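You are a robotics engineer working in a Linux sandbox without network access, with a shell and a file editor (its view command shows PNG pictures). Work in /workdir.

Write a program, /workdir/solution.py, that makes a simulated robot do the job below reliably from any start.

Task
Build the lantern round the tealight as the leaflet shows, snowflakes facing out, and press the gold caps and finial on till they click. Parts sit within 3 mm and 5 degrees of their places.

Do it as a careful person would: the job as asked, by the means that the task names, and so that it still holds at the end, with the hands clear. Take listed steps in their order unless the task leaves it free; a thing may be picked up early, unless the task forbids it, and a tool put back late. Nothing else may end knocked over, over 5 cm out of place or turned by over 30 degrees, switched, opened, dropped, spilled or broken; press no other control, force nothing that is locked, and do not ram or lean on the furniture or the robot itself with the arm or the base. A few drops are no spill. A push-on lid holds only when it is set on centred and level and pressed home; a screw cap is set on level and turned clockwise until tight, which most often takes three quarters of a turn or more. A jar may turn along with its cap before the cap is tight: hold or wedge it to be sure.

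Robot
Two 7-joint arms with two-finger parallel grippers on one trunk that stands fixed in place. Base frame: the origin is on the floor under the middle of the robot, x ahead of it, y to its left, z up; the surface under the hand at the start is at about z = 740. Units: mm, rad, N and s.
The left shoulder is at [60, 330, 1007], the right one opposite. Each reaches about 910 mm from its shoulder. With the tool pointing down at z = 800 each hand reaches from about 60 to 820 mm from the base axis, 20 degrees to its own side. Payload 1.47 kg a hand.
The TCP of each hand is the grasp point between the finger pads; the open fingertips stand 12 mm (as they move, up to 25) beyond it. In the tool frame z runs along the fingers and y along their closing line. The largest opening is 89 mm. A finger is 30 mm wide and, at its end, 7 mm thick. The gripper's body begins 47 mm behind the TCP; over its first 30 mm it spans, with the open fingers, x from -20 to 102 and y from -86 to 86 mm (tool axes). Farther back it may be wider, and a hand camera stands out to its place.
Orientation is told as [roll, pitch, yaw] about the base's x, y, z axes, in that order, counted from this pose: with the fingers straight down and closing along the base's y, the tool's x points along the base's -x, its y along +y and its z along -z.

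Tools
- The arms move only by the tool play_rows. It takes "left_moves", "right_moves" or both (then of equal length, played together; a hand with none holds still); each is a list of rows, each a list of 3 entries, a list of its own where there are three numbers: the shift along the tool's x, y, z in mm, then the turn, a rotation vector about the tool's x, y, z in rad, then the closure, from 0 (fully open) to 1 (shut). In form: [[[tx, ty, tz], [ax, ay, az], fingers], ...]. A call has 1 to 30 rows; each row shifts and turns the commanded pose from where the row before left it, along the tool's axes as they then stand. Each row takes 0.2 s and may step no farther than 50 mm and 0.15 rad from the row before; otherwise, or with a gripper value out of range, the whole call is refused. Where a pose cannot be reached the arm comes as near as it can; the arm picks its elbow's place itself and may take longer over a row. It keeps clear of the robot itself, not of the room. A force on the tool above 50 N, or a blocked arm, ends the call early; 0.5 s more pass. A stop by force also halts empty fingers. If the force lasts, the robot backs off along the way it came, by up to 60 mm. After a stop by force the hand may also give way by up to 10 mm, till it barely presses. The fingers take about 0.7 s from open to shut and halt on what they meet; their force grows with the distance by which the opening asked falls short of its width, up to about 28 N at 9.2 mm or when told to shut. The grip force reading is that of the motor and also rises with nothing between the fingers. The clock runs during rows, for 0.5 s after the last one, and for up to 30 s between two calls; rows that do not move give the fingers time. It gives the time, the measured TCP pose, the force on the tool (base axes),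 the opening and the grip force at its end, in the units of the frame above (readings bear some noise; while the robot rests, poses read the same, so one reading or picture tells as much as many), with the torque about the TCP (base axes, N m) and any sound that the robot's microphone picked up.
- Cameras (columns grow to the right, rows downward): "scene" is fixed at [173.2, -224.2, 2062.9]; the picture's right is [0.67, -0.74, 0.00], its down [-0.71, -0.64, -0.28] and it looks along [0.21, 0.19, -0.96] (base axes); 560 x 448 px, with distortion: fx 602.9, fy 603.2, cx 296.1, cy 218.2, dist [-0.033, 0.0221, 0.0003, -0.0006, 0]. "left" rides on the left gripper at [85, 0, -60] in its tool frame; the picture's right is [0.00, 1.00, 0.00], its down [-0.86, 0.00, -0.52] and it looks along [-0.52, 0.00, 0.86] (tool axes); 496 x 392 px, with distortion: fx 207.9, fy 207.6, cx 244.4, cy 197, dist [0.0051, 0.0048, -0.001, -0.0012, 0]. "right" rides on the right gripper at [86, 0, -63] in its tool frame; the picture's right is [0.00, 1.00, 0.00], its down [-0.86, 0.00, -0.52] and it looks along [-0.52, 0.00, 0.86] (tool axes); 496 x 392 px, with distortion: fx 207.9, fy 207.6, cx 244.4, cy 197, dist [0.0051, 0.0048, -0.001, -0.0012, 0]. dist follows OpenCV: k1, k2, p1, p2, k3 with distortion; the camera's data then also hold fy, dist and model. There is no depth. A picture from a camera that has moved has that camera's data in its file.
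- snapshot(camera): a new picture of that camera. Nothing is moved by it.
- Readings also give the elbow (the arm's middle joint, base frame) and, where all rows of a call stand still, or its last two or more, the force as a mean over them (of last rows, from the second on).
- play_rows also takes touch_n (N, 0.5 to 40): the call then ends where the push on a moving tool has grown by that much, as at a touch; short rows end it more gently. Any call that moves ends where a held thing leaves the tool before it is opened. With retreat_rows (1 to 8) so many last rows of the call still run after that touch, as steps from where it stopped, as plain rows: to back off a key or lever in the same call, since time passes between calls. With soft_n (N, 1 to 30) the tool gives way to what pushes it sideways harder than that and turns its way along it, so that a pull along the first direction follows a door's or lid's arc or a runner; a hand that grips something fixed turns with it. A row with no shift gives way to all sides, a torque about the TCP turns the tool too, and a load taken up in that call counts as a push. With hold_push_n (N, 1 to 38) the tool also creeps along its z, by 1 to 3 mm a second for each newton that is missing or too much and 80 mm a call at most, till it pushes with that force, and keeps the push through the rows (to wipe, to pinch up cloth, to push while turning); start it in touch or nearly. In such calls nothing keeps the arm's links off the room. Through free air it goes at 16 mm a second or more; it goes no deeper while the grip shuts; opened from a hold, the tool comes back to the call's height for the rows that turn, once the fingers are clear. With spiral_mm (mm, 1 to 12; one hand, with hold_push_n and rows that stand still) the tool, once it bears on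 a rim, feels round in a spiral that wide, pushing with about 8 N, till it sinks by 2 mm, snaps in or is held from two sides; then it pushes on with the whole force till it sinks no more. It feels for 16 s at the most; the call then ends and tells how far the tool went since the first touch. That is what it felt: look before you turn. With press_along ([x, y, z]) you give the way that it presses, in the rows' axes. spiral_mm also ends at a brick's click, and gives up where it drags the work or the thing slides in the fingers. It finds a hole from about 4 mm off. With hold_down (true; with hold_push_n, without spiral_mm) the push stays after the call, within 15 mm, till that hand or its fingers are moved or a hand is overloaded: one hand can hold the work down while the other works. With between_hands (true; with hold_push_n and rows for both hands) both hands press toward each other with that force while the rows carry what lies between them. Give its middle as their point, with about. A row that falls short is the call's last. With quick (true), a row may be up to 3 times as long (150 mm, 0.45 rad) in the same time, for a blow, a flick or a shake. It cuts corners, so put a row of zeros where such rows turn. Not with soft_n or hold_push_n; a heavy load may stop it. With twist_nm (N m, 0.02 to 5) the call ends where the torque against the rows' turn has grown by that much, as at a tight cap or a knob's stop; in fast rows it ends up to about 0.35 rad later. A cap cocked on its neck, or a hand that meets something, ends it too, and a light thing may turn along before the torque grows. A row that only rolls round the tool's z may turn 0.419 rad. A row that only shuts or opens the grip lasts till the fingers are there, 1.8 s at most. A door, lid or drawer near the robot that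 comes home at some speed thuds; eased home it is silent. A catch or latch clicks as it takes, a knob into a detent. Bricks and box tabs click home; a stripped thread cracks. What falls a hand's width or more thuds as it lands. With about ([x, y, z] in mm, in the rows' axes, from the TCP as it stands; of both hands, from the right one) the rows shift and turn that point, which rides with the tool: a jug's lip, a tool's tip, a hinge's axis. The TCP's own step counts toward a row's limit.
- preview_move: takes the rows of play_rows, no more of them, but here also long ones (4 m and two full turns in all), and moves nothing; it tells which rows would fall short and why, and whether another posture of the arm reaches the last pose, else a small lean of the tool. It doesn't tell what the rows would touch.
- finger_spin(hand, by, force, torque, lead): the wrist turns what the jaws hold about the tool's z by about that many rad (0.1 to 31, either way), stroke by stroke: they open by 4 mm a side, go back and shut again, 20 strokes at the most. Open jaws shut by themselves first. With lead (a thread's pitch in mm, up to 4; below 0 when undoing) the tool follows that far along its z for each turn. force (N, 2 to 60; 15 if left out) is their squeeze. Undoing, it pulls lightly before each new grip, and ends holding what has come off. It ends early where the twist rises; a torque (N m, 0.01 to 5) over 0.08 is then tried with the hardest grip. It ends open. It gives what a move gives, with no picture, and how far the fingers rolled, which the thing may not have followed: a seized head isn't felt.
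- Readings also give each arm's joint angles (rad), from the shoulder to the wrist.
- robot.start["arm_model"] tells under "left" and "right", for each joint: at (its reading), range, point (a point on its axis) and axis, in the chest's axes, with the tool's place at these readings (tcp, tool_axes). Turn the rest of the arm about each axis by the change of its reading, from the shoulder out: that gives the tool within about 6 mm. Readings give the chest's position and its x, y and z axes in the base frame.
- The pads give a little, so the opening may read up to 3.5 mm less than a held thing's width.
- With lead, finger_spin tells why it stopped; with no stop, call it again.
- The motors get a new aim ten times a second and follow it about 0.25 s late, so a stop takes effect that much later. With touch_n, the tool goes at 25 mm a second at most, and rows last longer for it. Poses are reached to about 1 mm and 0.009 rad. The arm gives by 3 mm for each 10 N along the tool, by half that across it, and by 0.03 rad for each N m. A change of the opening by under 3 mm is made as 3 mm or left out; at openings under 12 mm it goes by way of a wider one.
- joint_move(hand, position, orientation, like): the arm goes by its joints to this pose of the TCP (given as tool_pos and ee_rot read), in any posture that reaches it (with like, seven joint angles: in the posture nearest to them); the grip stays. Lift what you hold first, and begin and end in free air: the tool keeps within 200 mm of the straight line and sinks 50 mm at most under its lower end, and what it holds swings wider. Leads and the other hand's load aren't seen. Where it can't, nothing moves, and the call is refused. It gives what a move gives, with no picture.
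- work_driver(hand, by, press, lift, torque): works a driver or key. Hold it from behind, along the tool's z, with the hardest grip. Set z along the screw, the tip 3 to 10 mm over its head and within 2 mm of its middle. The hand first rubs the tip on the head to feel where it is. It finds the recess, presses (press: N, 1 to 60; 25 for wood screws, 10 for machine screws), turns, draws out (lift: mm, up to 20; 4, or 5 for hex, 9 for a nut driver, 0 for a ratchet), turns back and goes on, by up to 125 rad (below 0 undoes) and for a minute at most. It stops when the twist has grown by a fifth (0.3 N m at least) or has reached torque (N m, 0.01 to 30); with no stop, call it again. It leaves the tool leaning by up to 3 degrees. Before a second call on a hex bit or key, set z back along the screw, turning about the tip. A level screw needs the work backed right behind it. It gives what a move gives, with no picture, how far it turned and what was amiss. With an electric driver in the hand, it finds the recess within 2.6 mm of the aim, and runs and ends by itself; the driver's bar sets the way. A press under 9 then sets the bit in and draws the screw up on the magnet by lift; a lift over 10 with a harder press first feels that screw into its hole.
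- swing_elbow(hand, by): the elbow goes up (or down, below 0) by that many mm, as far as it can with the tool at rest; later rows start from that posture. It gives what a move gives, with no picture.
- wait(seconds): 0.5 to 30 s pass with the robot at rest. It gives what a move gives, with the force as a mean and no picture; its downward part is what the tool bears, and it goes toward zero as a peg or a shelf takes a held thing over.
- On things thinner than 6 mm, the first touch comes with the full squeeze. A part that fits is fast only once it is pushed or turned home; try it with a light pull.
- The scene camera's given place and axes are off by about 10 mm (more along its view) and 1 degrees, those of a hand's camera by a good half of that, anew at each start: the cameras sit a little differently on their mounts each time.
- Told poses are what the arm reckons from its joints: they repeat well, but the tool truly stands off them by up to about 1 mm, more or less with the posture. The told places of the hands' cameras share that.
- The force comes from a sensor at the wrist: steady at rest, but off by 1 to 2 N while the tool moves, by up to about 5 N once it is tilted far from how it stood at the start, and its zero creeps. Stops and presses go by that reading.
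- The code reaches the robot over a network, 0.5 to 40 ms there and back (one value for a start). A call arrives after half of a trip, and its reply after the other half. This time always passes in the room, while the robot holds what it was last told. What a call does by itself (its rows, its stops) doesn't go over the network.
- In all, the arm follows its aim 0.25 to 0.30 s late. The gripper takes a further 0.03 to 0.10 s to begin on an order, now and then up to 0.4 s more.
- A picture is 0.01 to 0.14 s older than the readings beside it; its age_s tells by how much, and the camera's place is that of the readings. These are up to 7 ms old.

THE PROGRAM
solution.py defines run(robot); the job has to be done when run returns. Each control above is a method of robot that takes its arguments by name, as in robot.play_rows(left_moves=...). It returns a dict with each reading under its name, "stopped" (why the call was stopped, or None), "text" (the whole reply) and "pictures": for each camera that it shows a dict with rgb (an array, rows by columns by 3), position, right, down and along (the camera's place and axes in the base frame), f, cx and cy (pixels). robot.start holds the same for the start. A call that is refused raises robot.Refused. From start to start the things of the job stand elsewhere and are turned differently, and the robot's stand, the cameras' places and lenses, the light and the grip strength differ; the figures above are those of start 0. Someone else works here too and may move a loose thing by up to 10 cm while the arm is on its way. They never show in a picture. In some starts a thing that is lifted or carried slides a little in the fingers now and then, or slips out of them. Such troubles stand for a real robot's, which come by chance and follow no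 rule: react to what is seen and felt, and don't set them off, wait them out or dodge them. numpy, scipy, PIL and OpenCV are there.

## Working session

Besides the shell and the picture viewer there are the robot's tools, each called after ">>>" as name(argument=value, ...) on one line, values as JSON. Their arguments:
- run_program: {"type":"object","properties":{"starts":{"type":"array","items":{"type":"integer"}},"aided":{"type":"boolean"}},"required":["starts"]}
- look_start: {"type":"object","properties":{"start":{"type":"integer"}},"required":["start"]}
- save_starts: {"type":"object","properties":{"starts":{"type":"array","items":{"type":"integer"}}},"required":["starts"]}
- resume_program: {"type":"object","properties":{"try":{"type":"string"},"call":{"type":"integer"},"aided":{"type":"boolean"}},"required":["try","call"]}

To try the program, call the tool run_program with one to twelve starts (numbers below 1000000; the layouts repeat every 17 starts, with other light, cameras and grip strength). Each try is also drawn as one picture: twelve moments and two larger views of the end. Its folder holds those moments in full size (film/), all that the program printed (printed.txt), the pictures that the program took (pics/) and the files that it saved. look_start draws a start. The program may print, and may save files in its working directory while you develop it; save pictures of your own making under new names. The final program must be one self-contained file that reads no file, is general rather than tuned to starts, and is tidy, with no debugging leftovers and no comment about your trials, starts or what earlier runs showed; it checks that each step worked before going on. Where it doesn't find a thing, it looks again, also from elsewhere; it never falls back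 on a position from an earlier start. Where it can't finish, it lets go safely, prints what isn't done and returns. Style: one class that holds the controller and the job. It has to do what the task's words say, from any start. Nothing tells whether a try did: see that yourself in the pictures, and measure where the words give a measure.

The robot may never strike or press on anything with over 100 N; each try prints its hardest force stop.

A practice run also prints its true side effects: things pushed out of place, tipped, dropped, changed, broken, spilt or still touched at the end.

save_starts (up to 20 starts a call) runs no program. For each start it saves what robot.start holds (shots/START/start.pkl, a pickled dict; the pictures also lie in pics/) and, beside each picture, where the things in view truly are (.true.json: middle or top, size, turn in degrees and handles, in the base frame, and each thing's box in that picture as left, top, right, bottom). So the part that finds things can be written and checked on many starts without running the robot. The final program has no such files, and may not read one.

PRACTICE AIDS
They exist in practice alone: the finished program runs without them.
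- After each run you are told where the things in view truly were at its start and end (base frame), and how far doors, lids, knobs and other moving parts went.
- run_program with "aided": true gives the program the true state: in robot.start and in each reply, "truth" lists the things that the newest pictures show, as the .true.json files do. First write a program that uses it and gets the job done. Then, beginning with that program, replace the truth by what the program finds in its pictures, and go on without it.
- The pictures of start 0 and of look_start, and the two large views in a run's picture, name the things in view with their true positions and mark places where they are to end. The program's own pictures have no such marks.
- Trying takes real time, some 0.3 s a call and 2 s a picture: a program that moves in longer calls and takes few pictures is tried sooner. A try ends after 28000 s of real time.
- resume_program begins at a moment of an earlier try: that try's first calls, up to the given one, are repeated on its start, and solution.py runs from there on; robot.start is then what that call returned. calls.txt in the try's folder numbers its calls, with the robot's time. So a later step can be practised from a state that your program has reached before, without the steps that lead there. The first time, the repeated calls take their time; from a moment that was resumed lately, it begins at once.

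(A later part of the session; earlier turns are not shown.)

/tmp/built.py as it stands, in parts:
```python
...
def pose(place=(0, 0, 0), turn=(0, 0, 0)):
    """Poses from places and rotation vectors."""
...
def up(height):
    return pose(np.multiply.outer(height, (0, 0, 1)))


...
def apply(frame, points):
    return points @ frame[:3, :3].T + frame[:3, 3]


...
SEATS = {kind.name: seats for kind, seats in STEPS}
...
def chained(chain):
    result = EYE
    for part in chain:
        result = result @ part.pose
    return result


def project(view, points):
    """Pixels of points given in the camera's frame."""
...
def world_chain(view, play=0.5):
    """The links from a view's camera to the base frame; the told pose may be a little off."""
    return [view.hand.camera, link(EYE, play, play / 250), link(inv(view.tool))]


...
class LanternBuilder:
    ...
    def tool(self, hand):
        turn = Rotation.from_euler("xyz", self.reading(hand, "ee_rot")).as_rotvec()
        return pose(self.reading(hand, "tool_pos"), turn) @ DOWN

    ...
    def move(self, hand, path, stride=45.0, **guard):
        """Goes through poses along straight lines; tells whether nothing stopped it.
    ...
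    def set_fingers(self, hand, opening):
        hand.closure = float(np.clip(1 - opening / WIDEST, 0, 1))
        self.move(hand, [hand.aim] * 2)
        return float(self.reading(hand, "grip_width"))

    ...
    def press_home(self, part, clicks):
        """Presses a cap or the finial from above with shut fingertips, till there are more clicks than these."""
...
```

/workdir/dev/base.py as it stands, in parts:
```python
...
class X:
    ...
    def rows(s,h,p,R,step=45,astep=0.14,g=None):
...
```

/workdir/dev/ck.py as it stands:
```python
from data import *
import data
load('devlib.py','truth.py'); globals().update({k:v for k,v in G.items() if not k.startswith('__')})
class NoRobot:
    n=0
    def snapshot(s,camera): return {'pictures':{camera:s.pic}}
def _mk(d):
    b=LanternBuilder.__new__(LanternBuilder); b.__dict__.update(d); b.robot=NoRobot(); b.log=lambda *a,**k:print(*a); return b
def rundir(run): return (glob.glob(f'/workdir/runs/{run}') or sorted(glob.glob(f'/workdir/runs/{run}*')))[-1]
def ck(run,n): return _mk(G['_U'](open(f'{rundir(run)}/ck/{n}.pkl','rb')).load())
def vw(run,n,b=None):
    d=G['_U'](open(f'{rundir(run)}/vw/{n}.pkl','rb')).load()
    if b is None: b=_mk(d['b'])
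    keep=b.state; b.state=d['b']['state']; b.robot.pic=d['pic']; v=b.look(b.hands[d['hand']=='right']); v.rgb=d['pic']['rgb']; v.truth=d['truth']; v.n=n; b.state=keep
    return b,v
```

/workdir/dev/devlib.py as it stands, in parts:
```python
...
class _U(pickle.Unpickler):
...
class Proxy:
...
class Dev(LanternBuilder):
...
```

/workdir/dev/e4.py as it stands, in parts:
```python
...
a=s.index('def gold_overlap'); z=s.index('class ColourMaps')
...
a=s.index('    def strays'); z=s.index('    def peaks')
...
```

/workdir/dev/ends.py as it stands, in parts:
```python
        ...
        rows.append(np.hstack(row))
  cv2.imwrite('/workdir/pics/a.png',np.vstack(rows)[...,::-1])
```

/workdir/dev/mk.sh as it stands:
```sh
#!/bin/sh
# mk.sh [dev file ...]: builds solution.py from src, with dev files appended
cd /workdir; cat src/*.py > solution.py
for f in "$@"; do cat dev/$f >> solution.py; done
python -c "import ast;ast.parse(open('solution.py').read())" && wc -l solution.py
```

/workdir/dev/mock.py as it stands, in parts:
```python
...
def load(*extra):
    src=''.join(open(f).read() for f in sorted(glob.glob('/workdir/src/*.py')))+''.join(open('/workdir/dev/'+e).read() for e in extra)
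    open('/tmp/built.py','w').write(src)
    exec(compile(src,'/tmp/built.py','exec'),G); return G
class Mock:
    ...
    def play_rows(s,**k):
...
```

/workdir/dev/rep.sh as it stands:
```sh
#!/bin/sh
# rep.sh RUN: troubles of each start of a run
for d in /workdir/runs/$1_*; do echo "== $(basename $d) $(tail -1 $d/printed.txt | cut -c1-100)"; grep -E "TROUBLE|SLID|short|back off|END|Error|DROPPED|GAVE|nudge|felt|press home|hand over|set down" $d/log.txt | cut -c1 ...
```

>>> run_program(starts=[34,35,36,37,38,39,40,41,42,43,44,45])

```text
start 34: the program ran to its end; ended at 1147 s after 604 calls; force stops 0; side effects: none; picture: runs/027_start34/film.png
truly, at the start (base frame, mm): battery tealight middle [392.0, -3.0, 765.0], turned -79.0 degrees; grooved post middle [405.0, 280.0, 798.0], turned -90.0 degrees; snowflake panel middle [539.0, 255.0, 798.0], turned -90.0 degrees; grooved post middle [405.0, 225.0, 798.0], turned -90.0 degrees; snowflake panel middle [539.0, 140.0, 798.0], turned -90.0 degrees; grooved post middle [405.0, 170.0, 798.0], turned -90.0 degrees; snowflake panel middle [629.0, 255.0, 798.0], turned -90.0 degrees; grooved post middle [405.0, 115.0, 798.0], turned -90.0 degrees; snowflake panel middle [629.0, 140.0, 798.0], turned -90.0 degrees; crown frame middle [605.0, -180.0, 759.0], turned -90.0 degrees; lantern roof middle [605.0, -310.0, 774.0], turned -90.0 degrees; corner cap middle [409.0, -353.0, 756.0], turned 128.0 degrees; corner cap middle [698.0, -123.0, 748.0], turned -25.0 degrees; corner cap middle [341.0, -117.0, 748.0], turned -80.0 degrees; corner cap middle [395.0, -305.0, 756.0], turned -90.0 degrees; pointed finial middle [451.0, -303.0, 758.0], turned 38.0 degrees
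truly, at the end (base frame, mm): grooved post middle [478.0, -63.0, 815.0], turned -96.0 degrees; grooved post middle [485.0, 28.0, 815.0], turned -90.0 degrees; snowflake panel middle [530.0, 25.0, 815.0], turned 175.0 degrees; grooved post middle [569.0, -70.0, 815.0], turned -96.0 degrees; snowflake panel middle [523.0, -67.0, 815.0], turned -4.0 degrees; grooved post middle [576.0, 21.0, 815.0], turned -95.0 degrees; crown frame middle [527.0, -22.0, 868.0], turned -5.0 degrees; lantern roof middle [605.0, -308.0, 774.0], turned -90.0 degrees; corner cap middle [549.0, -234.0, 757.0], turned 81.0 degrees; corner cap middle [569.0, -71.0, 879.0], turned -88.0 degrees; corner cap middle [485.0, 28.0, 879.0], turned 42.0 degrees; corner cap middle [576.0, 21.0, 879.0], turned -50.0 degrees; pointed finial middle [575.0, -389.0, 749.0], turned 162.0 degrees
Not finished: the cap was not where it had been seen. Not in place: cap, roof, finial.

start 35: the program ran to its end; ended at 816 s after 401 calls; force stops 0; side effects: none; picture: runs/027_start35/film.png
truly, at the start (base frame, mm): battery tealight middle [545.0, -97.0, 765.0], turned 72.0 degrees; grooved post middle [555.0, 130.0, 798.0], turned -90.0 degrees; snowflake panel middle [689.0, 105.0, 798.0], turned -90.0 degrees; grooved post middle [555.0, 75.0, 798.0], turned -90.0 degrees; snowflake panel middle [689.0, -10.0, 798.0], turned -90.0 degrees; grooved post middle [555.0, 20.0, 798.0], turned -90.0 degrees; snowflake panel middle [779.0, 105.0, 798.0], turned -90.0 degrees; grooved post middle [555.0, -35.0, 798.0], turned -90.0 degrees; snowflake panel middle [779.0, -10.0, 798.0], turned -90.0 degrees; crown frame middle [755.0, -330.0, 759.0], turned -90.0 degrees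; lantern roof middle [755.0, -460.0, 774.0], turned -90.0 degrees; corner cap middle [689.0, -493.0, 756.0], turned 81.0 degrees; corner cap middle [605.0, -477.0, 756.0], turned -43.0 degrees; corner cap middle [550.0, -346.0, 756.0], turned 66.0 degrees; corner cap middle [545.0, -455.0, 756.0], turned -90.0 degrees; pointed finial middle [648.0, -254.0, 758.0], turned 160.0 degrees
truly, at the end (base frame, mm): battery tealight middle [678.0, -175.0, 782.0], turned 53.0 degrees; grooved post middle [635.0, -125.0, 815.0], turned -95.0 degrees; snowflake panel middle [689.0, 105.0, 798.0], turned -90.0 degrees; grooved post middle [627.0, -216.0, 815.0], turned -95.0 degrees; snowflake panel middle [729.0, -11.0, 765.0], turned -90.0 degrees; grooved post middle [727.0, -133.0, 815.0], turned 175.0 degrees; snowflake panel middle [779.0, 105.0, 798.0], turned -90.0 degrees; grooved post middle [719.0, -224.0, 815.0], turned -95.0 degrees; snowflake panel middle [780.0, -10.0, 798.0], turned -90.0 degrees; crown frame middle [755.0, -330.0, 759.0], turned -90.0 degrees; lantern roof middle [755.0, -460.0, 774.0], turned -90.0 degrees; corner cap middle [689.0, -493.0, 756.0], turned 81.0 degrees; corner cap middle [605.0, -477.0, 756.0], turned -43.0 degrees; corner cap middle [550.0, -346.0, 756.0], turned 66.0 degrees; corner cap middle [545.0, -455.0, 756.0], turned -90.0 degrees; pointed finial middle [649.0, -252.0, 758.0], turned 72.0 degrees
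Not finished: a panel cannot be taken hold of where it is seen. Not in place: panel, panel, panel, panel, crown frame, cap, cap, cap, cap, roof, finial.

start 36: the program ran to its end; ended at 1034 s after 538 calls; force stops 0; side effects: none; picture: runs/027_start36/film.png
truly, at the start (base frame, mm): battery tealight middle [489.0, 15.0, 765.0], turned 104.0 degrees; grooved post middle [405.0, 180.0, 798.0], turned -90.0 degrees; snowflake panel middle [539.0, 155.0, 798.0], turned -90.0 degrees; grooved post middle [405.0, 125.0, 798.0], turned -90.0 degrees; snowflake panel middle [539.0, 40.0, 798.0], turned -90.0 degrees; grooved post middle [405.0, 70.0, 798.0], turned -90.0 degrees; snowflake panel middle [629.0, 155.0, 798.0], turned -90.0 degrees; grooved post middle [405.0, 15.0, 798.0], turned -90.0 degrees; snowflake panel middle [629.0, 40.0, 798.0], turned -90.0 degrees; crown frame middle [605.0, -280.0, 759.0], turned -90.0 degrees; lantern roof middle [605.0, -410.0, 774.0], turned -90.0 degrees; corner cap middle [334.0, 51.0, 748.0], turned -92.0 degrees; corner cap middle [461.0, -342.0, 756.0], turned 28.0 degrees; corner cap middle [355.0, -448.0, 756.0], turned -59.0 degrees; corner cap middle [395.0, -405.0, 756.0], turned -90.0 degrees; pointed finial middle [721.0, -345.0, 749.0], turned 26.0 degrees
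truly, at the end (base frame, mm): snowflake panel middle [561.0, -72.0, 815.0], turned -180.0 degrees; grooved post middle [606.0, -73.0, 815.0], turned -91.0 degrees; grooved post middle [514.0, -165.0, 815.0], turned -90.0 degrees; snowflake panel middle [514.0, -120.0, 815.0], turned -89.0 degrees; grooved post middle [514.0, -73.0, 815.0], turned -89.0 degrees; crown frame middle [560.0, -119.0, 868.0], turned -90.0 degrees; lantern roof middle [561.0, -118.0, 891.0], turned -90.0 degrees; corner cap middle [514.0, -73.0, 879.0], turned -43.0 degrees; corner cap middle [606.0, -165.0, 879.0], turned 51.0 degrees; corner cap middle [514.0, -165.0, 879.0], turned -12.0 degrees; corner cap middle [606.0, -73.0, 879.0], turned -36.0 degrees; pointed finial middle [561.0, -118.0, 925.0], turned 136.0 degrees
The lantern is built.

start 37: the program ran to its end; ended at 1131 s after 574 calls; force stops 0; side effects: none; picture: runs/027_start37/film.png
truly, at the start (base frame, mm): battery tealight middle [358.0, -98.0, 765.0], turned -105.0 degrees; grooved post middle [355.0, 180.0, 798.0], turned -90.0 degrees; snowflake panel middle [489.0, 155.0, 798.0], turned -90.0 degrees; grooved post middle [355.0, 125.0, 798.0], turned -90.0 degrees; snowflake panel middle [489.0, 40.0, 798.0], turned -90.0 degrees; grooved post middle [355.0, 70.0, 798.0], turned -90.0 degrees; snowflake panel middle [579.0, 155.0, 798.0], turned -90.0 degrees; grooved post middle [355.0, 15.0, 798.0], turned -90.0 degrees; snowflake panel middle [579.0, 40.0, 798.0], turned -90.0 degrees; crown frame middle [538.0, -285.0, 759.0], turned -174.0 degrees; lantern roof middle [555.0, -410.0, 774.0], turned -90.0 degrees; corner cap middle [320.0, 21.0, 756.0], turned 150.0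 degrees; corner cap middle [427.0, -270.0, 756.0], turned -11.0 degrees; corner cap middle [319.0, -334.0, 756.0], turned 103.0 degrees; corner cap middle [345.0, -405.0, 756.0], turned -90.0 degrees; pointed finial middle [601.0, -49.0, 758.0], turned -165.0 degrees
truly, at the end (base frame, mm): grooved post middle [433.0, -167.0, 815.0], turned -102.0 degrees; snowflake panel middle [479.0, -176.0, 815.0], turned -12.0 degrees; snowflake panel middle [443.0, -123.0, 815.0], turned -102.0 degrees; crown frame middle [488.0, -131.0, 868.0], turned -102.0 degrees; corner cap middle [433.0, -167.0, 879.0], turned 46.0 degrees
The lantern is built.

start 38: the program ran to its end; ended at 846 s after 449 calls; force stops 0; side effects: none; picture: runs/027_start38/film.png
truly, at the start (base frame, mm): battery tealight middle [439.0, -152.0, 765.0], turned -138.0 degrees; grooved post middle [455.0, 180.0, 798.0], turned -90.0 degrees; snowflake panel middle [589.0, 155.0, 798.0], turned -90.0 degrees; grooved post middle [455.0, 125.0, 798.0], turned -90.0 degrees; snowflake panel middle [589.0, 40.0, 798.0], turned -90.0 degrees; grooved post middle [455.0, 70.0, 798.0], turned -90.0 degrees; snowflake panel middle [679.0, 155.0, 798.0], turned -90.0 degrees; grooved post middle [455.0, 15.0, 798.0], turned -90.0 degrees; snowflake panel middle [679.0, 40.0, 798.0], turned -90.0 degrees; crown frame middle [655.0, -280.0, 759.0], turned -90.0 degrees; lantern roof middle [655.0, -410.0, 774.0], turned -90.0 degrees; corner cap middle [407.0, -415.0, 756.0], turned 123.0 degrees; corner cap middle [511.0, -194.0, 756.0], turned -61.0 degrees; corner cap middle [727.0, -395.0, 756.0], turned -1.0 degrees; corner cap middle [445.0, -405.0, 756.0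], turned -90.0 degrees; pointed finial middle [498.0, -473.0, 750.0], turned -164.0 degrees
truly, at the end (base frame, mm): battery tealight middle [611.0, -119.0, 782.0], turned -153.0 degrees; grooved post middle [657.0, -165.0, 815.0], turned -90.0 degrees; snowflake panel middle [610.0, -166.0, 815.0], turned 0.0 degrees; grooved post middle [657.0, -73.0, 815.0], turned -91.0 degrees; snowflake panel middle [657.0, -118.0, 815.0], turned 90.0 degrees; grooved post middle [564.0, -165.0, 815.0], turned -95.0 degrees; snowflake panel middle [565.0, -120.0, 815.0], turned -90.0 degrees; grooved post middle [565.0, -73.0, 815.0], turned -90.0 degrees; snowflake panel middle [611.0, -73.0, 815.0], turned -180.0 degrees; crown frame middle [611.0, -119.0, 868.0], turned -91.0 degrees; lantern roof middle [611.0, -119.0, 891.0], turned -91.0 degrees; corner cap middle [565.0, -73.0, 879.0], turned 162.0 degrees; corner cap middle [564.0, -165.0, 879.0], turned -52.0 degrees; corner cap middle [657.0, -73.0, 879.0], turned 31.0 degrees; corner cap middle [656.0, -165.0, 879.0], turned -131.0 degrees; pointed finial middle [611.0, -119.0, 925.0], turned 61.0 degrees
The lantern is built.

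start 39: the program ran to its end; ended at 967 s after 504 calls; force stops 0; side effects: none; picture: runs/027_start39/film.png
truly, at the start (base frame, mm): battery tealight middle [385.0, -112.0, 765.0], turned 111.0 degrees; grooved post middle [405.0, 230.0, 798.0], turned -90.0 degrees; snowflake panel middle [539.0, 205.0, 798.0], turned -90.0 degrees; grooved post middle [405.0, 175.0, 798.0], turned -90.0 degrees; snowflake panel middle [539.0, 90.0, 798.0], turned -90.0 degrees; grooved post middle [405.0, 120.0, 798.0], turned -90.0 degrees; snowflake panel middle [629.0, 205.0, 798.0], turned -90.0 degrees; grooved post middle [405.0, 65.0, 798.0], turned -90.0 degrees; snowflake panel middle [629.0, 90.0, 798.0], turned -90.0 degrees; crown frame middle [638.0, -211.0, 756.0], turned 95.0 degrees; lantern roof middle [605.0, -360.0, 774.0], turned -90.0 degrees; corner cap middle [435.0, -155.0, 756.0], turned 110.0 degrees; corner cap middle [420.0, -274.0, 756.0], turned 127.0 degrees; corner cap middle [361.0, -384.0, 756.0], turned 0.0 degrees; corner cap middle [395.0, -355.0, 756.0], turned -90.0 degrees; pointed finial middle [489.0, -235.0, 758.0], turned -27.0 degrees
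truly, at the end (base frame, mm): grooved post middle [514.0, -113.0, 815.0], turned -93.0 degrees; snowflake panel middle [563.0, -22.0, 815.0], turned 179.0 degrees; grooved post middle [606.0, -115.0, 815.0], turned -95.0 degrees; snowflake panel middle [607.0, -69.0, 815.0], turned 89.0 degrees; grooved post middle [608.0, -23.0, 815.0], turned -92.0 degrees; snowflake panel middle [515.0, -68.0, 815.0], turned -91.0 degrees; grooved post middle [516.0, -22.0, 815.0], turned -92.0 degrees; crown frame middle [561.0, -68.0, 868.0], turned 178.0 degrees; lantern roof middle [561.0, -68.0, 891.0], turned -1.0 degrees; corner cap middle [608.0, -24.0, 879.0], turned 142.0 degrees; corner cap middle [606.0, -116.0, 879.0], turned 111.0 degrees; corner cap middle [514.0, -114.0, 879.0], turned 39.0 degrees; corner cap middle [516.0, -22.0, 879.0], turned -58.0 degrees; pointed finial middle [561.0, -68.0, 925.0], turned 89.0 degrees
The lantern is built.

start 40: the program ran to its end; ended at 1176 s after 618 calls; force stops 0; side effects: none; picture: runs/027_start40/film.png
truly, at the start (base frame, mm): battery tealight middle [443.0, -52.0, 765.0], turned 88.0 degrees; grooved post middle [455.0, 230.0, 798.0], turned -90.0 degrees; snowflake panel middle [589.0, 205.0, 798.0], turned -90.0 degrees; grooved post middle [455.0, 175.0, 798.0], turned -90.0 degrees; snowflake panel middle [589.0, 90.0, 798.0], turned -90.0 degrees; grooved post middle [455.0, 120.0, 798.0], turned -90.0 degrees; snowflake panel middle [679.0, 205.0, 798.0], turned -90.0 degrees; grooved post middle [455.0, 65.0, 798.0], turned -90.0 degrees; snowflake panel middle [679.0, 90.0, 798.0], turned -90.0 degrees; crown frame middle [684.0, -214.0, 758.0], turned -13.0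 degrees; lantern roof middle [655.0, -360.0, 774.0], turned -90.0 degrees; corner cap middle [385.0, -299.0, 748.0], turned 78.0 degrees; corner cap middle [720.0, -396.0, 756.0], turned -106.0 degrees; corner cap middle [513.0, -333.0, 756.0], turned -20.0 degrees; corner cap middle [445.0, -355.0, 756.0], turned -90.0 degrees; pointed finial middle [410.0, -98.0, 758.0], turned 110.0 degrees
truly, at the end (base frame, mm): grooved post middle [565.0, -24.0, 815.0], turned -90.0 degrees; grooved post middle [657.0, -24.0, 815.0], turned -84.0 degrees; snowflake panel middle [611.0, -25.0, 815.0], turned 180.0 degrees; crown frame middle [611.0, -70.0, 868.0], turned 0.0 degrees; lantern roof middle [612.0, -70.0, 891.0], turned 0.0 degrees; corner cap middle [565.0, -24.0, 879.0], turned -76.0 degrees; corner cap middle [657.0, -24.0, 879.0], turned 5.0 degrees; pointed finial middle [612.0, -70.0, 925.0], turned 102.0 degrees
The lantern is built.

start 41: the program ran to its end; ended at 866 s after 455 calls; force stops 0; side effects: none; picture: runs/027_start41/film.png
truly, at the start (base frame, mm): battery tealight middle [510.0, -70.0, 765.0], turned -90.0 degrees; grooved post middle [505.0, 230.0, 798.0], turned -90.0 degrees; snowflake panel middle [639.0, 205.0, 798.0], turned -90.0 degrees; grooved post middle [505.0, 175.0, 798.0], turned -90.0 degrees; snowflake panel middle [639.0, 90.0, 798.0], turned -90.0 degrees; grooved post middle [505.0, 120.0, 798.0], turned -90.0 degrees; snowflake panel middle [729.0, 205.0, 798.0], turned -90.0 degrees; grooved post middle [505.0, 65.0, 798.0], turned -90.0 degrees; snowflake panel middle [729.0, 90.0, 798.0], turned -90.0 degrees; crown frame middle [705.0, -230.0, 759.0], turned -90.0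 degrees; lantern roof middle [705.0, -360.0, 774.0], turned -90.0 degrees; corner cap middle [483.0, -10.0, 756.0], turned 109.0 degrees; corner cap middle [546.0, -185.0, 756.0], turned 92.0 degrees; corner cap middle [614.0, -180.0, 756.0], turned -88.0 degrees; corner cap middle [495.0, -355.0, 756.0], turned -90.0 degrees; pointed finial middle [510.0, -123.0, 758.0], turned -132.0 degrees
truly, at the end (base frame, mm): grooved post middle [706.0, -116.0, 815.0], turned -91.0 degrees; grooved post middle [615.0, -115.0, 815.0], turned -94.0 degrees; snowflake panel middle [661.0, -115.0, 815.0], turned 0.0 degrees; grooved post middle [615.0, -23.0, 815.0], turned -90.0 degrees; snowflake panel middle [616.0, -69.0, 815.0], turned -90.0 degrees; crown frame middle [661.0, -70.0, 868.0], turned 0.0 degrees; lantern roof middle [662.0, -70.0, 891.0], turned -91.0 degrees; corner cap middle [707.0, -24.0, 881.0], turned 0.0 degrees; corner cap middle [706.0, -116.0, 879.0], turned 90.0 degrees; corner cap middle [614.0, -115.0, 879.0], turned -93.0 degrees; corner cap middle [615.0, -23.0, 879.0], turned -58.0 degrees; pointed finial middle [662.0, -70.0, 925.0], turned -165.0 degrees
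The lantern is built.

start 42: the program ran to its end; ended at 1085 s after 578 calls; force stops 0; side effects: none; picture: runs/027_start42/film.png
truly, at the start (base frame, mm): battery tealight middle [632.0, 70.0, 765.0], turned -64.0 degrees; grooved post middle [455.0, 230.0, 798.0], turned -90.0 degrees; snowflake panel middle [589.0, 205.0, 798.0], turned -90.0 degrees; grooved post middle [455.0, 175.0, 798.0], turned -90.0 degrees; snowflake panel middle [589.0, 90.0, 798.0], turned -90.0 degrees; grooved post middle [455.0, 120.0, 798.0], turned -90.0 degrees; snowflake panel middle [679.0, 205.0, 798.0], turned -90.0 degrees; grooved post middle [455.0, 65.0, 798.0], turned -90.0 degrees; snowflake panel middle [679.0, 90.0, 798.0], turned -90.0 degrees; crown frame middle [654.0, -247.0, 759.0], turned 91.0 degrees; lantern roof middle [655.0, -360.0, 774.0], turned -90.0 degrees; corner cap middle [750.0, -89.0, 748.0], turned -88.0 degrees; corner cap middle [410.0, -98.0, 756.0], turned 127.0 degrees; corner cap middle [751.0, -299.0, 748.0], turned -2.0 degrees; corner cap middle [445.0, -355.0, 756.0], turned -90.0 degrees; pointed finial middle [732.0, -50.0, 758.0], turned 23.0 degrees
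truly, at the end (base frame, mm): grooved post middle [530.0, -116.0, 815.0], turned -93.0 degrees; grooved post middle [622.0, -119.0, 815.0], turned -92.0 degrees; grooved post middle [533.0, -24.0, 815.0], turned -91.0 degrees; snowflake panel middle [532.0, -71.0, 815.0], turned -92.0 degrees; snowflake panel middle [576.0, -117.0, 815.0], turned -2.0 degrees; crown frame middle [578.0, -71.0, 868.0], turned 178.0 degrees; lantern roof middle [577.0, -71.0, 891.0], turned -2.0 degrees; corner cap middle [533.0, -24.0, 879.0], turned -104.0 degrees; corner cap middle [625.0, -27.0, 879.0], turned 157.0 degrees; corner cap middle [530.0, -116.0, 879.0], turned -20.0 degrees; corner cap middle [622.0, -119.0, 879.0], turned -67.0 degrees; pointed finial middle [578.0, -71.0, 925.0], turned 3.0 degrees
The lantern is built.

start 43: the program ran to its end; ended at 969 s after 503 calls; force stops 0; side effects: none; picture: runs/027_start43/film.png
truly, at the start (base frame, mm): battery tealight middle [649.0, 32.0, 765.0], turned -152.0 degrees; grooved post middle [555.0, 180.0, 798.0], turned -90.0 degrees; snowflake panel middle [689.0, 155.0, 798.0], turned -90.0 degrees; grooved post middle [555.0, 125.0, 798.0], turned -90.0 degrees; snowflake panel middle [689.0, 40.0, 798.0], turned -90.0 degrees; grooved post middle [555.0, 70.0, 798.0], turned -90.0 degrees; snowflake panel middle [779.0, 155.0, 798.0], turned -90.0 degrees; grooved post middle [555.0, 15.0, 798.0], turned -90.0 degrees; snowflake panel middle [779.0, 40.0, 798.0], turned -90.0 degrees; crown frame middle [755.0, -280.0, 759.0], turned -90.0 degrees; lantern roof middle [755.0, -410.0, 774.0], turned -90.0 degrees; corner cap middle [519.0, -301.0, 756.0], turned 90.0 degrees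; corner cap middle [509.0, -402.0, 756.0], turned 173.0 degrees; corner cap middle [810.0, -134.0, 756.0], turned 85.0 degrees; corner cap middle [545.0, -405.0, 756.0], turned -90.0 degrees; pointed finial middle [644.0, -264.0, 758.0], turned 54.0 degrees
truly, at the end (base frame, mm): grooved post middle [717.0, -174.0, 815.0], turned -98.0 degrees; grooved post middle [625.0, -163.0, 815.0], turned -96.0 degrees; snowflake panel middle [670.0, -168.0, 815.0], turned -6.0 degrees; grooved post middle [635.0, -72.0, 815.0], turned -96.0 degrees; snowflake panel middle [631.0, -119.0, 815.0], turned -96.0 degrees; crown frame middle [676.0, -123.0, 868.0], turned -6.0 degrees; lantern roof middle [677.0, -123.0, 891.0], turned -6.0 degrees; corner cap middle [727.0, -83.0, 879.0], turned 8.0 degrees; corner cap middle [636.0, -72.0, 879.0], turned -157.0 degrees; corner cap middle [626.0, -164.0, 879.0], turned 119.0 degrees; corner cap middle [717.0, -174.0, 879.0], turned -65.0 degrees; pointed finial middle [677.0, -123.0, 925.0], turned -81.0 degrees
The lantern is built.

start 44: the program ran to its end; ended at 905 s after 469 calls; force stops 0; side effects: none; picture: runs/027_start44/film.png
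truly, at the start (base frame, mm): battery tealight middle [491.0, 96.0, 765.0], turned 75.0 degrees; grooved post middle [505.0, 330.0, 798.0], turned -90.0 degrees; snowflake panel middle [639.0, 305.0, 798.0], turned -90.0 degrees; grooved post middle [505.0, 275.0, 798.0], turned -90.0 degrees; snowflake panel middle [639.0, 190.0, 798.0], turned -90.0 degrees; grooved post middle [505.0, 220.0, 798.0], turned -90.0 degrees; snowflake panel middle [729.0, 305.0, 798.0], turned -90.0 degrees; grooved post middle [505.0, 165.0, 798.0], turned -90.0 degrees; snowflake panel middle [729.0, 190.0, 798.0], turned -90.0 degrees; crown frame middle [695.0, -136.0, 759.0], turned 175.0 degrees; lantern roof middle [705.0, -260.0, 774.0], turned -90.0 degrees; corner cap middle [455.0, -151.0, 756.0], turned 171.0 degrees; corner cap middle [638.0, -224.0, 756.0], turned -32.0 degrees; corner cap middle [591.0, -100.0, 756.0], turned -67.0 degrees; corner cap middle [495.0, -255.0, 756.0], turned -90.0 degrees; pointed finial middle [785.0, -85.0, 758.0], turned -77.0 degrees
truly, at the end (base frame, mm): grooved post middle [706.0, 76.0, 815.0], turned -179.0 degrees; grooved post middle [615.0, -16.0, 815.0], turned -89.0 degrees; snowflake panel middle [614.0, 29.0, 815.0], turned -89.0 degrees; grooved post middle [614.0, 76.0, 815.0], turned -92.0 degrees; snowflake panel middle [660.0, 76.0, 815.0], turned -180.0 degrees; crown frame middle [660.0, 29.0, 868.0], turned -180.0 degrees; lantern roof middle [660.0, 29.0, 891.0], turned -90.0 degrees; corner cap middle [706.0, 76.0, 879.0], turned -168.0 degrees; corner cap middle [706.0, -16.0, 879.0], turned -77.0 degrees; corner cap middle [614.0, 76.0, 879.0], turned -45.0 degrees; corner cap middle [614.0, -16.0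, 879.0], turned -70.0 degrees; pointed finial middle [660.0, 29.0, 925.0], turned -150.0 degrees
The lantern is built.

start 45: the program ran to its end; ended at 1078 s after 574 calls; force stops 0; side effects: none; picture: runs/027_start45/film.png
truly, at the start (base frame, mm): battery tealight middle [544.0, 13.0, 765.0], turned 139.0 degrees; grooved post middle [555.0, 230.0, 798.0], turned -90.0 degrees; snowflake panel middle [689.0, 205.0, 798.0], turned -90.0 degrees; grooved post middle [555.0, 175.0, 798.0], turned -90.0 degrees; snowflake panel middle [689.0, 90.0, 798.0], turned -90.0 degrees; grooved post middle [555.0, 120.0, 798.0], turned -90.0 degrees; snowflake panel middle [779.0, 205.0, 798.0], turned -90.0 degrees; grooved post middle [555.0, 65.0, 798.0], turned -90.0 degrees; snowflake panel middle [779.0, 90.0, 798.0], turned -90.0 degrees; crown frame middle [755.0, -230.0, 759.0], turned -90.0 degrees; lantern roof middle [755.0, -360.0, 774.0], turned -90.0 degrees; corner cap middle [617.0, -316.0, 756.0], turned -89.0 degrees; corner cap middle [481.0, -179.0, 748.0], turned -112.0 degrees; corner cap middle [595.0, -210.0, 756.0], turned -180.0 degrees; corner cap middle [545.0, -355.0, 756.0], turned -90.0 degrees; pointed finial middle [561.0, -444.0, 749.0], turned 169.0 degrees
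truly, at the end (base frame, mm): grooved post middle [627.0, -115.0, 815.0], turned -95.0 degrees; snowflake panel middle [680.0, -27.0, 815.0], turned 176.0 degrees; grooved post middle [634.0, -24.0, 815.0], turned -95.0 degrees; grooved post middle [725.0, -30.0, 815.0], turned 176.0 degrees; snowflake panel middle [631.0, -68.0, 815.0], turned -94.0 degrees; crown frame middle [676.0, -72.0, 868.0], turned -4.0 degrees; lantern roof middle [677.0, -72.0, 891.0], turned -94.0 degrees; corner cap middle [719.0, -122.0, 879.0], turned -46.0 degrees; corner cap middle [627.0, -115.0, 879.0], turned -171.0 degrees; corner cap middle [725.0, -30.0, 879.0], turned -171.0 degrees; corner cap middle [633.0, -24.0, 879.0], turned -55.0 degrees; pointed finial middle [677.0, -72.0, 925.0], turned 149.0 degrees
The lantern is built.
```

```bash
cd /workdir; sh dev/rep.sh 027 60 | sed 's/[0-9]* press home[^;]*;//g; s/[0-9]* measure [^;]*SLID[^;]*;/S;/g' | cut -c1-900
```

```text
== 027_start34 Not finished: the cap was not where it had been seen. Not in place: cap, roof, finial.
88 felt -2.17;S;245 ! the panel was not where it had been seen;318 ! the panel slipped out of the fingers;427 ! the cap slipped out of the fingers;446 ! the cap was not where it had been seen;493 ! the cap was not where it had been seen;527 ! the cap was not where it had been seen;545 ! the cap was not where it had been seen;568 ! the cap was not where it had been seen;585 ! the cap was not where it had been seen;603 ! the cap was not where it had been seen;604 END t1147 real1534;
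== 027_start35 Not finished: a panel cannot be taken hold of where it is seen. Not in place: panel, panel, panel, p
89 felt -1.75;109 ! the tealight slipped out of the fingers;S;S;236 ! the panel slipped out of the fingers;273 ! a panel cannot be taken hold of where it is seen;304 ! a panel cannot be taken hold of where it is seen;335 ! a panel cannot be taken hold of where it is seen;367 ! a panel cannot be taken hold of where it is seen;400 ! a panel cannot be taken hold of where it is seen;401 END t816 real1007;
== 027_start36 The lantern is built.
467 set down [470.   19.3 760.7] [-0.8  0.5 -0.3] 1.79;498 ! the finial does not find its way in;538 END t1034 real1662;
== 027_start37 The lantern is built.
127 felt -1.67;S;S;S;469 ! the cap does not find its way in;473 set down [340.1 -79.9 750.1] [-0.2 -0.1  1. ] 2.89;574 END t1131 real1735;
== 027_start38 The lantern is built.
449 END t846 real1321;
== 027_start39 The lantern is built.
237 ! the panel slipped out of the fingers;297 ! the crown frame was not where it had been seen;460 ! the finial was not where it had been seen;504 END t966 real1407;
== 027_start40 The lantern is built.
186 ! the post was not where it had been seen;313 ! the crown frame was not where it had been seen;325 short [-0.  -0.1 -4.4];327 ! the crown frame was not where it had been seen;338 ! the crown frame was not where it had been seen;389 ! the crown frame was not where it had been seen;618 END t1176 real1777;
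== 027_start41 The lantern is built.
S;455 END t866 real1345;
== 027_start42 The lantern is built.
124 felt -1.67;137 ! the tealight was not where it had been seen;S;515 set down [440.1 -89.9 758. ] [-0.9  0.5  0. ] 0.51;537 short [0.3 0.1 0.4];578 END t1085 real1701;
== 027_start43 The lantern is built.
88 felt -1.19;206 hand over left 1.13 [ 480.  -123.8 1015.8] [0.  0.9 0.5];503 END t969 real1560;
== 027_start44 The lantern is built.
S;469 END t905 real1433;
== 027_start45 The lantern is built.
88 felt -1.76;111 ! the tealight slipped out of the fingers;225 hand over left 0.97 [ 456.5 -123.1 1049.5] [ 0.5  0.9 -0;S;S;368 ! the cap does not find its way in;373 set down [619.7  70.1 750.2] [-0.2  0.1  1. ] 2.01;S;574 END t1078 real1649;
```

```bash
cd /workdir && grep -E "choice cap|press|CK cap|at seat cap" runs/027_start41/log.txt | cut -c1-100 | head -50
```

```text
299 choice cap right 3.49 [483.2 -10.6 747.6] z [-0.1  0.1 -1. ] 
312 press 8 902.30 [-2.5 -0.8  8.8] None
313 press 15 902.00 [-3.6 -2.2 14.7] None
314 press 1.50 902.30 [-0.5 -0.3  2.5] None
316 == CK cap t618 real899
316 choice cap right 2.74 [ 545.7 -184.8  747.4] z [-0.  0. -1.] 
333 press 8 901.40 [-0.6 -0.4  8.3] None
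334 press 15 900.30 [-3.4 -2.5 13.5] snap
335 press 1.50 900.30 [3.  0.1 0.9] None
337 == CK cap t655 real972
337 choice cap right 3.29 [ 495.  -354.4  747.6] z [-0.  0. -1.] 
350 press 8 901.10 [-6.3 -1.2  7.2] None
351 press 15 901.00 [-9.1 -3.2 14.8] None
352 press 1.50 901.20 [-3.3  0.2  1.6] None
354 press home right 0.32 [ 0. -0. -1.]
360 press 15 912.60 [-5.3 -2.8 15.3] None
361 press 22 911.70 [-7.9 -3.8 21.1] snap
362 press 1.50 911.60 [0.1 0.3 2.3] None
363 == CK cap t701 real1062
363 choice cap right 4.09 [ 613.8 -179.6  747.4] z [-0.   0.1 -1. ] 
376 press 8 900.70 [-3.2 -1.4  8.2] None
377 press 15 900.60 [-8.7 -4.  16.1] None
378 press 1.50 900.80 [-0.8 -0.7  2.3] None
380 press home right 0.45 [-0.  0. -1.]
384 press 15 912.50 [-6.4 -2.1 15.6] None
385 press 22 911.60 [-9.7 -3.2 22.1] snap
386 press 1.50 911.80 [-0.3 -0.1  0.2] None
387 == CK cap t743 real1158
393 at seat cap 0.83 [0.1 0.1 1.8] [0.83, 0.66]
393 at seat cap 0.85 [ 0.3 -0.1  2.4] [0.85, 0.84]
393 at seat cap 1.01 [-0.2  0.2  1. ] [1.0, 1.01]
393 at seat cap 0.95 [-0.1 -0.3  1. ] [0.95, 0.88]
434 press 8 936.20 [-1.   0.3  7.8] None
435 press 15 935.80 [-3.4  1.4 14.3] None
436 press 1.50 936.30 [-0.2 -0.1  3.1] None
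438 press home right 0.48 [ 0. -0. -1.]
446 press 15 962.90 [-4.7 -1.9 14.1] snap
447 press 1.50 963.20 [-0.3 -0.7  1.9] None
```

```bash
cd /workdir && awk '$1>=299 && $1<=316' runs/027_start41/log.txt | cut -c1-120; awk '$1>=305 && $1<=317' runs/027_start41/trace.txt | cut -c1-200; sed -n 305,317p runs/027_start41/calls.txt | cut -c1-200; grep -ci snap runs/027_start41/calls.txt; grep -v snapshot runs/027_start41/calls.txt | grep -i "snap\|click\|heard" | head
```

```text
299 lantern 0.75 [0.2 0.2 0.8] -3
299 identify [659.7 -70.4 867.9] cro0/121:0.93
299 identify [659.7 -70.4 867.9] cro0/123:0.93
299 identify [659.7 -70.4 868. ] cro0/124:0.93
299 at seat crown frame 0.93 [-0.2 -0.1  1.1] [0.93, 0.93]
299 choice cap right 3.49 [483.2 -10.6 747.6] z [-0.1  0.1 -1. ] 
302 sight cap right 0.89 57 0.57 0.00
304 sight cap right 0.65 53 0.20 0.00
305 width 15.90
308 lantern 0.79 [-0.1  0.2  1.6] 0
308 measure 1 0.80 0.80  grip [0.2 0.3] 0
311 entered [-0.2  0.2 -7.7] [-0.5  0.4 -0.2]
312 press 8 902.30 [-2.5 -0.8  8.8] None
313 press 15 902.00 [-3.6 -2.2 14.7] None
314 press 1.50 902.30 [-0.5 -0.3  2.5] None
316 == CK cap t618 real899
316 choice cap right 2.74 [ 545.7 -184.8  747.4] z [-0.  0. -1.] 
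305 t597.4 play_rows right 2 {} [484.9, -11.2, 777.8] F[-0.3, -0.5, 0.2] w15.9  
306 t598.8 play_rows right 4 {} [484.5, -11.3, 808.1] F[0.3, 0.0, -0.4] w15.9  
307 t603.9 play_rows right 22 {} [702.9, -27.2, 928.6] F[-0.3, -0.3, -0.4] w15.9  
308 snap right
309 t605.1 play_rows right 1 {} [703.3, -25.2, 929.0] F[-0.3, -0.4, -0.1] w15.9  
310 t607.1 play_rows right 7 {'touch_n': 3.5} [703.6, -25.5, 912.7] F[-0.1, 0.1, -0.5] w15.9  
311 t609.7 play_rows right 10 {'touch_n': 3.5} [703.5, -25.5, 903.4] F[-0.5, 0.4, -0.2] w15.9  
312 t611.3 play_rows right 5 {'hold_push_n': 8, 'press_along': [-0.11810691094024661, -0.00012694646576839078, 0.9930008768741078]} [704.4, -25.0, 902.3] F[-2.5, -0.8, 8.8] w15.9  
313 t612.9 play_rows right 5 {'hold_push_n': 15, 'press_along': [-0.12864251607417448, -2.0816681711721685e-17, 0.9916910320548963]} [705.3, -24.9, 902.0] F[-3.6, -2.2, 14.7] w15.9  
314 t614.5 play_rows right 5 {'hold_push_n': 1.5, 'press_along': [-0.1355811448782528, -0.0019815311699093105, 0.9907642639335177]} [703.9, -25.6, 902.3] F[-0.5, -0.3, 2.5] w15.9  
315 t615.7 play_rows right 2 {} [704.0, -25.6, 900.4] F[-0.3, -0.3, -0.1] w29.6  
316 t618.5 play_rows right 11 {'touch_n': 8} [703.8, -25.3, 952.7] F[-0.3, -0.2, -0.5] w29.6  
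317 t624.6 play_rows right 2 {} [703.9, -25.5, 952.9] F[-0.2, -0.1, -0.3] w29.6  
305 597.4 s play_rows
306 598.8 s play_rows
307 603.9 s play_rows
308 604.0 s snapshot
309 605.1 s play_rows
310 607.1 s play_rows
311 609.7 s play_rows
312 611.3 s play_rows
313 612.9 s play_rows
314 614.5 s play_rows
315 615.7 s play_rows
316 618.5 s play_rows
317 624.6 s play_rows
110
```

```bash
cd /workdir && awk '$1==393' runs/027_start41/log.txt | grep -E "identify" | awk 'NR%3==1' | cut -c1-80; cd dev; cat > caps.py <<'E'
from ck import *
import sys
run=sys.argv[1]; rows=[]
for n in map(int,sys.argv[2:]):
    b,v=vw(run,n); row=[]
    for s in SEATS['cap']:
        P=b.base.pose@s; q=apply(chained(world_chain(v))@P,np.array([0,0,6])); c=np.round(project(v,q)).astype(int).clip(0,[495,391])
        im=np.pad(v.rgb,((300,300),(300,300),(0,0)))[c[1]+300-25:c[1]+300+25,c[0]+300-25:c[0]+300+25]
        im=cv2.resize(im,(200,200),interpolation=cv2.INTER_CUBIC)
        cv2.putText(im,f'{n} {P[0,3]:.0f},{P[1,3]:.0f}',(2,12),0,0.4,(255,255,0),1); row.append(im)
    rows.append(np.hstack(row))
cv2.imwrite('/workdir/pics/a.png',np.vstack(rows)[...,::-1])
E
ls ../runs/027_start41/vw | sed 's/.pkl//' | sort -n | tail -18 | tr '\n' ' '; python caps.py 027_start41 389 391 393
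```

```text
393 identify [ 706.4 -116.   879.6] cap0/136:0.83
393 identify [707.3 -24.3 880.2] cap0/-158:0.85
393 identify [614.9 -23.2 878.8] cap0/24:1.01
393 identify [ 614.3 -115.7  878.8] cap0/58:0.95
366 368 372 389 391 393 396 398 402 413 415 417 422 424 430 450 452 454 
```

View /workdir/pics/a.png

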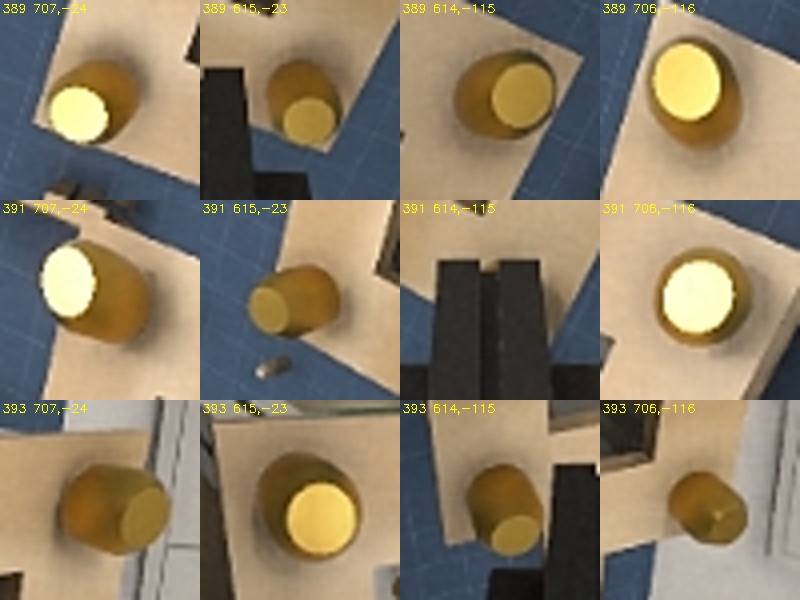

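```bash
cd /workdir && cat > solution.py <<'E'
def run(robot):
    def show(tag,r):
        print(tag,r.get('time'),r.get('right_tool_pos'),r.get('right_wrist_force'),r.get('right_grip_width'),r.get('heard'),r.get('stopped'))
    def caps():
        r=robot.snapshot(camera='right')
        print([(t['centre'],t['yaw'],t.get('tilt')) for t in r.get('truth') or [] if 'cap' in t['name'] and t['centre'][2]>850])
    show('start',robot.start); print(robot.start['text'][-400:])
    caps()
    c=1-29.6/88.8
    show('up',robot.play_rows(right_moves=[[[0.5,0,-4],[0,0,0],c]]*10,touch_n=8)); caps()
    show('shut',robot.play_rows(right_moves=[[[0,0,0],[0,0,0],1]]*3)); caps()
E
```

```text
(no output)
```

>>> resume_program(try="027_start41", call=315, aided=true)

```text
start 41: the program ran to its end; ended at 620 s after 5 calls; force stops 0; side effects: none; picture: runs/028_start41/film.png
truly, at the start (base frame, mm): battery tealight middle [510.0, -70.0, 765.0], turned -90.0 degrees; grooved post middle [505.0, 230.0, 798.0], turned -90.0 degrees; snowflake panel middle [639.0, 205.0, 798.0], turned -90.0 degrees; grooved post middle [505.0, 175.0, 798.0], turned -90.0 degrees; snowflake panel middle [639.0, 90.0, 798.0], turned -90.0 degrees; grooved post middle [505.0, 120.0, 798.0], turned -90.0 degrees; snowflake panel middle [729.0, 205.0, 798.0], turned -90.0 degrees; grooved post middle [505.0, 65.0, 798.0], turned -90.0 degrees; snowflake panel middle [729.0, 90.0, 798.0], turned -90.0 degrees; crown frame middle [705.0, -230.0, 759.0], turned -90.0 degrees; lantern roof middle [705.0, -360.0, 774.0], turned -90.0 degrees; corner cap middle [483.0, -10.0, 756.0], turned 109.0 degrees; corner cap middle [546.0, -185.0, 756.0], turned 92.0 degrees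; corner cap middle [614.0, -180.0, 756.0], turned -88.0 degrees; corner cap middle [495.0, -355.0, 756.0], turned -90.0 degrees; pointed finial middle [510.0, -123.0, 758.0], turned -132.0 degrees
truly, at the end (base frame, mm): battery tealight middle [661.0, -70.0, 782.0], turned -105.0 degrees; grooved post middle [706.0, -116.0, 815.0], turned -91.0 degrees; snowflake panel middle [706.0, -71.0, 815.0], turned 90.0 degrees; grooved post middle [706.0, -24.0, 815.0], turned 179.0 degrees; snowflake panel middle [660.0, -24.0, 815.0], turned 180.0 degrees; grooved post middle [614.0, -115.0, 815.0], turned -94.0 degrees; snowflake panel middle [661.0, -116.0, 815.0], turned 0.0 degrees; grooved post middle [615.0, -24.0, 815.0], turned -89.0 degrees; snowflake panel middle [615.0, -69.0, 815.0], turned -90.0 degrees; crown frame middle [660.0, -70.0, 868.0], turned 0.0 degrees; lantern roof middle [705.0, -360.0, 774.0], turned -90.0 degrees; corner cap middle [706.0, -24.0, 881.0], turned 0.0 degrees; corner cap middle [546.0, -185.0, 756.0], turned 92.0 degrees; corner cap middle [614.0, -180.0, 756.0], turned -88.0 degrees; corner cap middle [495.0, -355.0, 756.0], turned -90.0 degrees; pointed finial middle [512.0, -124.0, 758.0], turned -44.0 degrees
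start 615.7 [704.2, -25.6, 900.3] [-0.3, -0.3, -0.1] 29.6 snap None
t_mean force: [-0.43, -0.29, 0.5]
right_moment: [0.04, -0.03, -0.02]
right_grip_width: 29.6
right_grasp_force: 0.0
right_joint angles: [0.375, 0.862, 0.119, 0.998, -0.089, 1.162, -0.04]
right_elbow: [296.0, -230.1, 1158.2]
right joints allow a turn about the tool's z of: [3.316, -3.142]
chest position: [-0.0, -0.1, 1007.0]
chest axes: [[1.0, 0.0, 0.0], [0.0, 1.0, 0.0], [0.0, 0.0, 1.0]]
heard: snap
[([706.0, -24.0, 881.0], 0.0, 0)]
up 618.3 [703.9, -25.6, 941.0] [-0.4, 0.0, -0.4] 29.6 None None
[([706.0, -24.0, 881.0], 0.0, 0)]
shut 620.0 [703.9, -25.6, 941.1] [-0.4, 0.1, -0.4] 0.0 None None
[([706.0, -24.0, 881.0], 0.0, 0)]
```

```bash
cd /workdir && cat > dev/t41.py <<'E'
def run(robot):
    b=Dev.__new__(Dev); b.truth={}; b.logf=open('log.txt','w'); b.t0=_time.time(); b.k=0
    for d in ('ck','ov','vw'): os.makedirs(d,exist_ok=True)
    d=_U(open('/workdir/runs/027_start41/vw/308.pkl','rb')).load()['b']; d.pop('calls'); b.__dict__.update(d); b.robot=Proxy(robot,b); b.state=robot.start
    def caps(tag):
        r=robot.snapshot(camera='right')
        print(tag,b.state.get('heard'),b.state['right_tool_pos'],b.state['right_wrist_force'],[(t['centre'],t['yaw'],t.get('tilt')) for t in r.get('truth') or [] if ('cap' in t['name'] or 'frame' in t['name']) and t['centre'][2]>850])
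    hand=b.hands[1]; hand.aim=b.tool(hand); part=hand.part; caps('start')
    hand.part=None
    b.set_fingers(hand,22); caps('open')
    b.set_fingers(hand,30); caps('open')
    b.move(hand,[up(50)@hand.aim],5); caps('up')
    part.pose=b.base.pose@SEATS['cap'][0]; print(part.pose[:3,3])
    b.press_home(part,b.clicks); caps('pressed')
    print(open('log.txt').read())
E
sh dev/mk.sh devlib.py t41.py
```

```text
2160 solution.py
```

>>> resume_program(try="027_start41", call=314, aided=true)

```text
start 41: the program ran to its end; ended at 657 s after 31 calls; force stops 0; side effects: none; picture: runs/029_start41/film.png
truly, at the start (base frame, mm): battery tealight middle [510.0, -70.0, 765.0], turned -90.0 degrees; grooved post middle [505.0, 230.0, 798.0], turned -90.0 degrees; snowflake panel middle [639.0, 205.0, 798.0], turned -90.0 degrees; grooved post middle [505.0, 175.0, 798.0], turned -90.0 degrees; snowflake panel middle [639.0, 90.0, 798.0], turned -90.0 degrees; grooved post middle [505.0, 120.0, 798.0], turned -90.0 degrees; snowflake panel middle [729.0, 205.0, 798.0], turned -90.0 degrees; grooved post middle [505.0, 65.0, 798.0], turned -90.0 degrees; snowflake panel middle [729.0, 90.0, 798.0], turned -90.0 degrees; crown frame middle [705.0, -230.0, 759.0], turned -90.0 degrees; lantern roof middle [705.0, -360.0, 774.0], turned -90.0 degrees; corner cap middle [483.0, -10.0, 756.0], turned 109.0 degrees; corner cap middle [546.0, -185.0, 756.0], turned 92.0 degrees; corner cap middle [614.0, -180.0, 756.0], turned -88.0 degrees; corner cap middle [495.0, -355.0, 756.0], turned -90.0 degrees; pointed finial middle [510.0, -123.0, 758.0], turned -132.0 degrees
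truly, at the end (base frame, mm): battery tealight middle [662.0, -69.0, 782.0], turned -106.0 degrees; grooved post middle [706.0, -115.0, 815.0], turned -90.0 degrees; snowflake panel middle [706.0, -70.0, 815.0], turned 89.0 degrees; grooved post middle [707.0, -23.0, 815.0], turned 178.0 degrees; snowflake panel middle [662.0, -22.0, 815.0], turned 179.0 degrees; grooved post middle [614.0, -114.0, 815.0], turned -90.0 degrees; snowflake panel middle [660.0, -114.0, 815.0], turned 0.0 degrees; grooved post middle [615.0, -22.0, 815.0], turned -91.0 degrees; snowflake panel middle [614.0, -67.0, 815.0], turned -91.0 degrees; crown frame middle [660.0, -68.0, 868.0], turned -1.0 degrees; lantern roof middle [705.0, -360.0, 774.0], turned -90.0 degrees; corner cap middle [708.0, -23.0, 881.0], turned -1.0 degrees; corner cap middle [546.0, -185.0, 756.0], turned 92.0 degrees; corner cap middle [614.0, -180.0, 756.0], turned -88.0 degrees; corner cap middle [495.0, -355.0, 756.0], turned -90.0 degrees; pointed finial middle [512.0, -124.0, 758.0], turned -44.0 degrees
start None [704.1, -25.6, 902.3] [-0.5, -0.3, 2.5] [([660.0, -70.0, 868.0], 0.0, 0), ([706.0, -24.0, 881.0], 0.0, 1)]
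open snap [704.3, -25.5, 900.3] [-0.3, -0.2, -0.1] [([660.0, -70.0, 868.0], 0.0, 0), ([706.0, -24.0, 881.0], 0.0, 0)]
open None [704.2, -25.4, 900.3] [-0.2, -0.3, -0.1] [([660.0, -70.0, 868.0], 0.0, 0), ([706.0, -24.0, 881.0], 0.0, 0)]
up None [703.8, -25.5, 950.7] [-0.3, -0.3, -0.3] [([660.0, -70.0, 868.0], 0.0, 0), ([706.0, -24.0, 881.0], 0.0, 0)]
[706.1 -24.6 869.8]
pressed None [719.0, -23.4, 929.0] [0.2, -0.3, -0.6] [([660.0, -68.0, 868.0], -1.0, 0), ([708.0, -23.0, 881.0], -1.0, 0)]
3 press home right 4.07 [ 0.2  0.1 -1. ]
7 press 15 915.10 [-3.3 -1.8 14.4] None
8 press 22 915.20 [-4.  -2.4 22.1] None
9 press 29 915.10 [-4.2 -3.6 29. ] None
10 press 34 915.30 [-4.4 -3.7 34.1] None
11 press 38 915.80 [-1.8 -0.6  2.4] None
12 press 38 915.60 [-3.1 -2.9 29.2] None
13 press 1.50 915.50 [-2.5 -1.7  4.2] None
14 press home right 4.61 [ 0.2 -0.  -1. ]
19 press 15 915.10 [-3.5 -1.8 14.4] None
20 press 22 915.30 [-3.9 -2.6 21.3] None
21 press 29 915.40 [-4.8 -2.8 28.7] None
22 press 34 915.30 [-5.  -2.7 33.9] None
23 press 38 915.80 [-2.  -2.4  3.3] None
24 press 38 916.10 [-3.5 -2.9 30.2] None
25 press 1.50 916.10 [-2.6 -1.6  3.9] None
```

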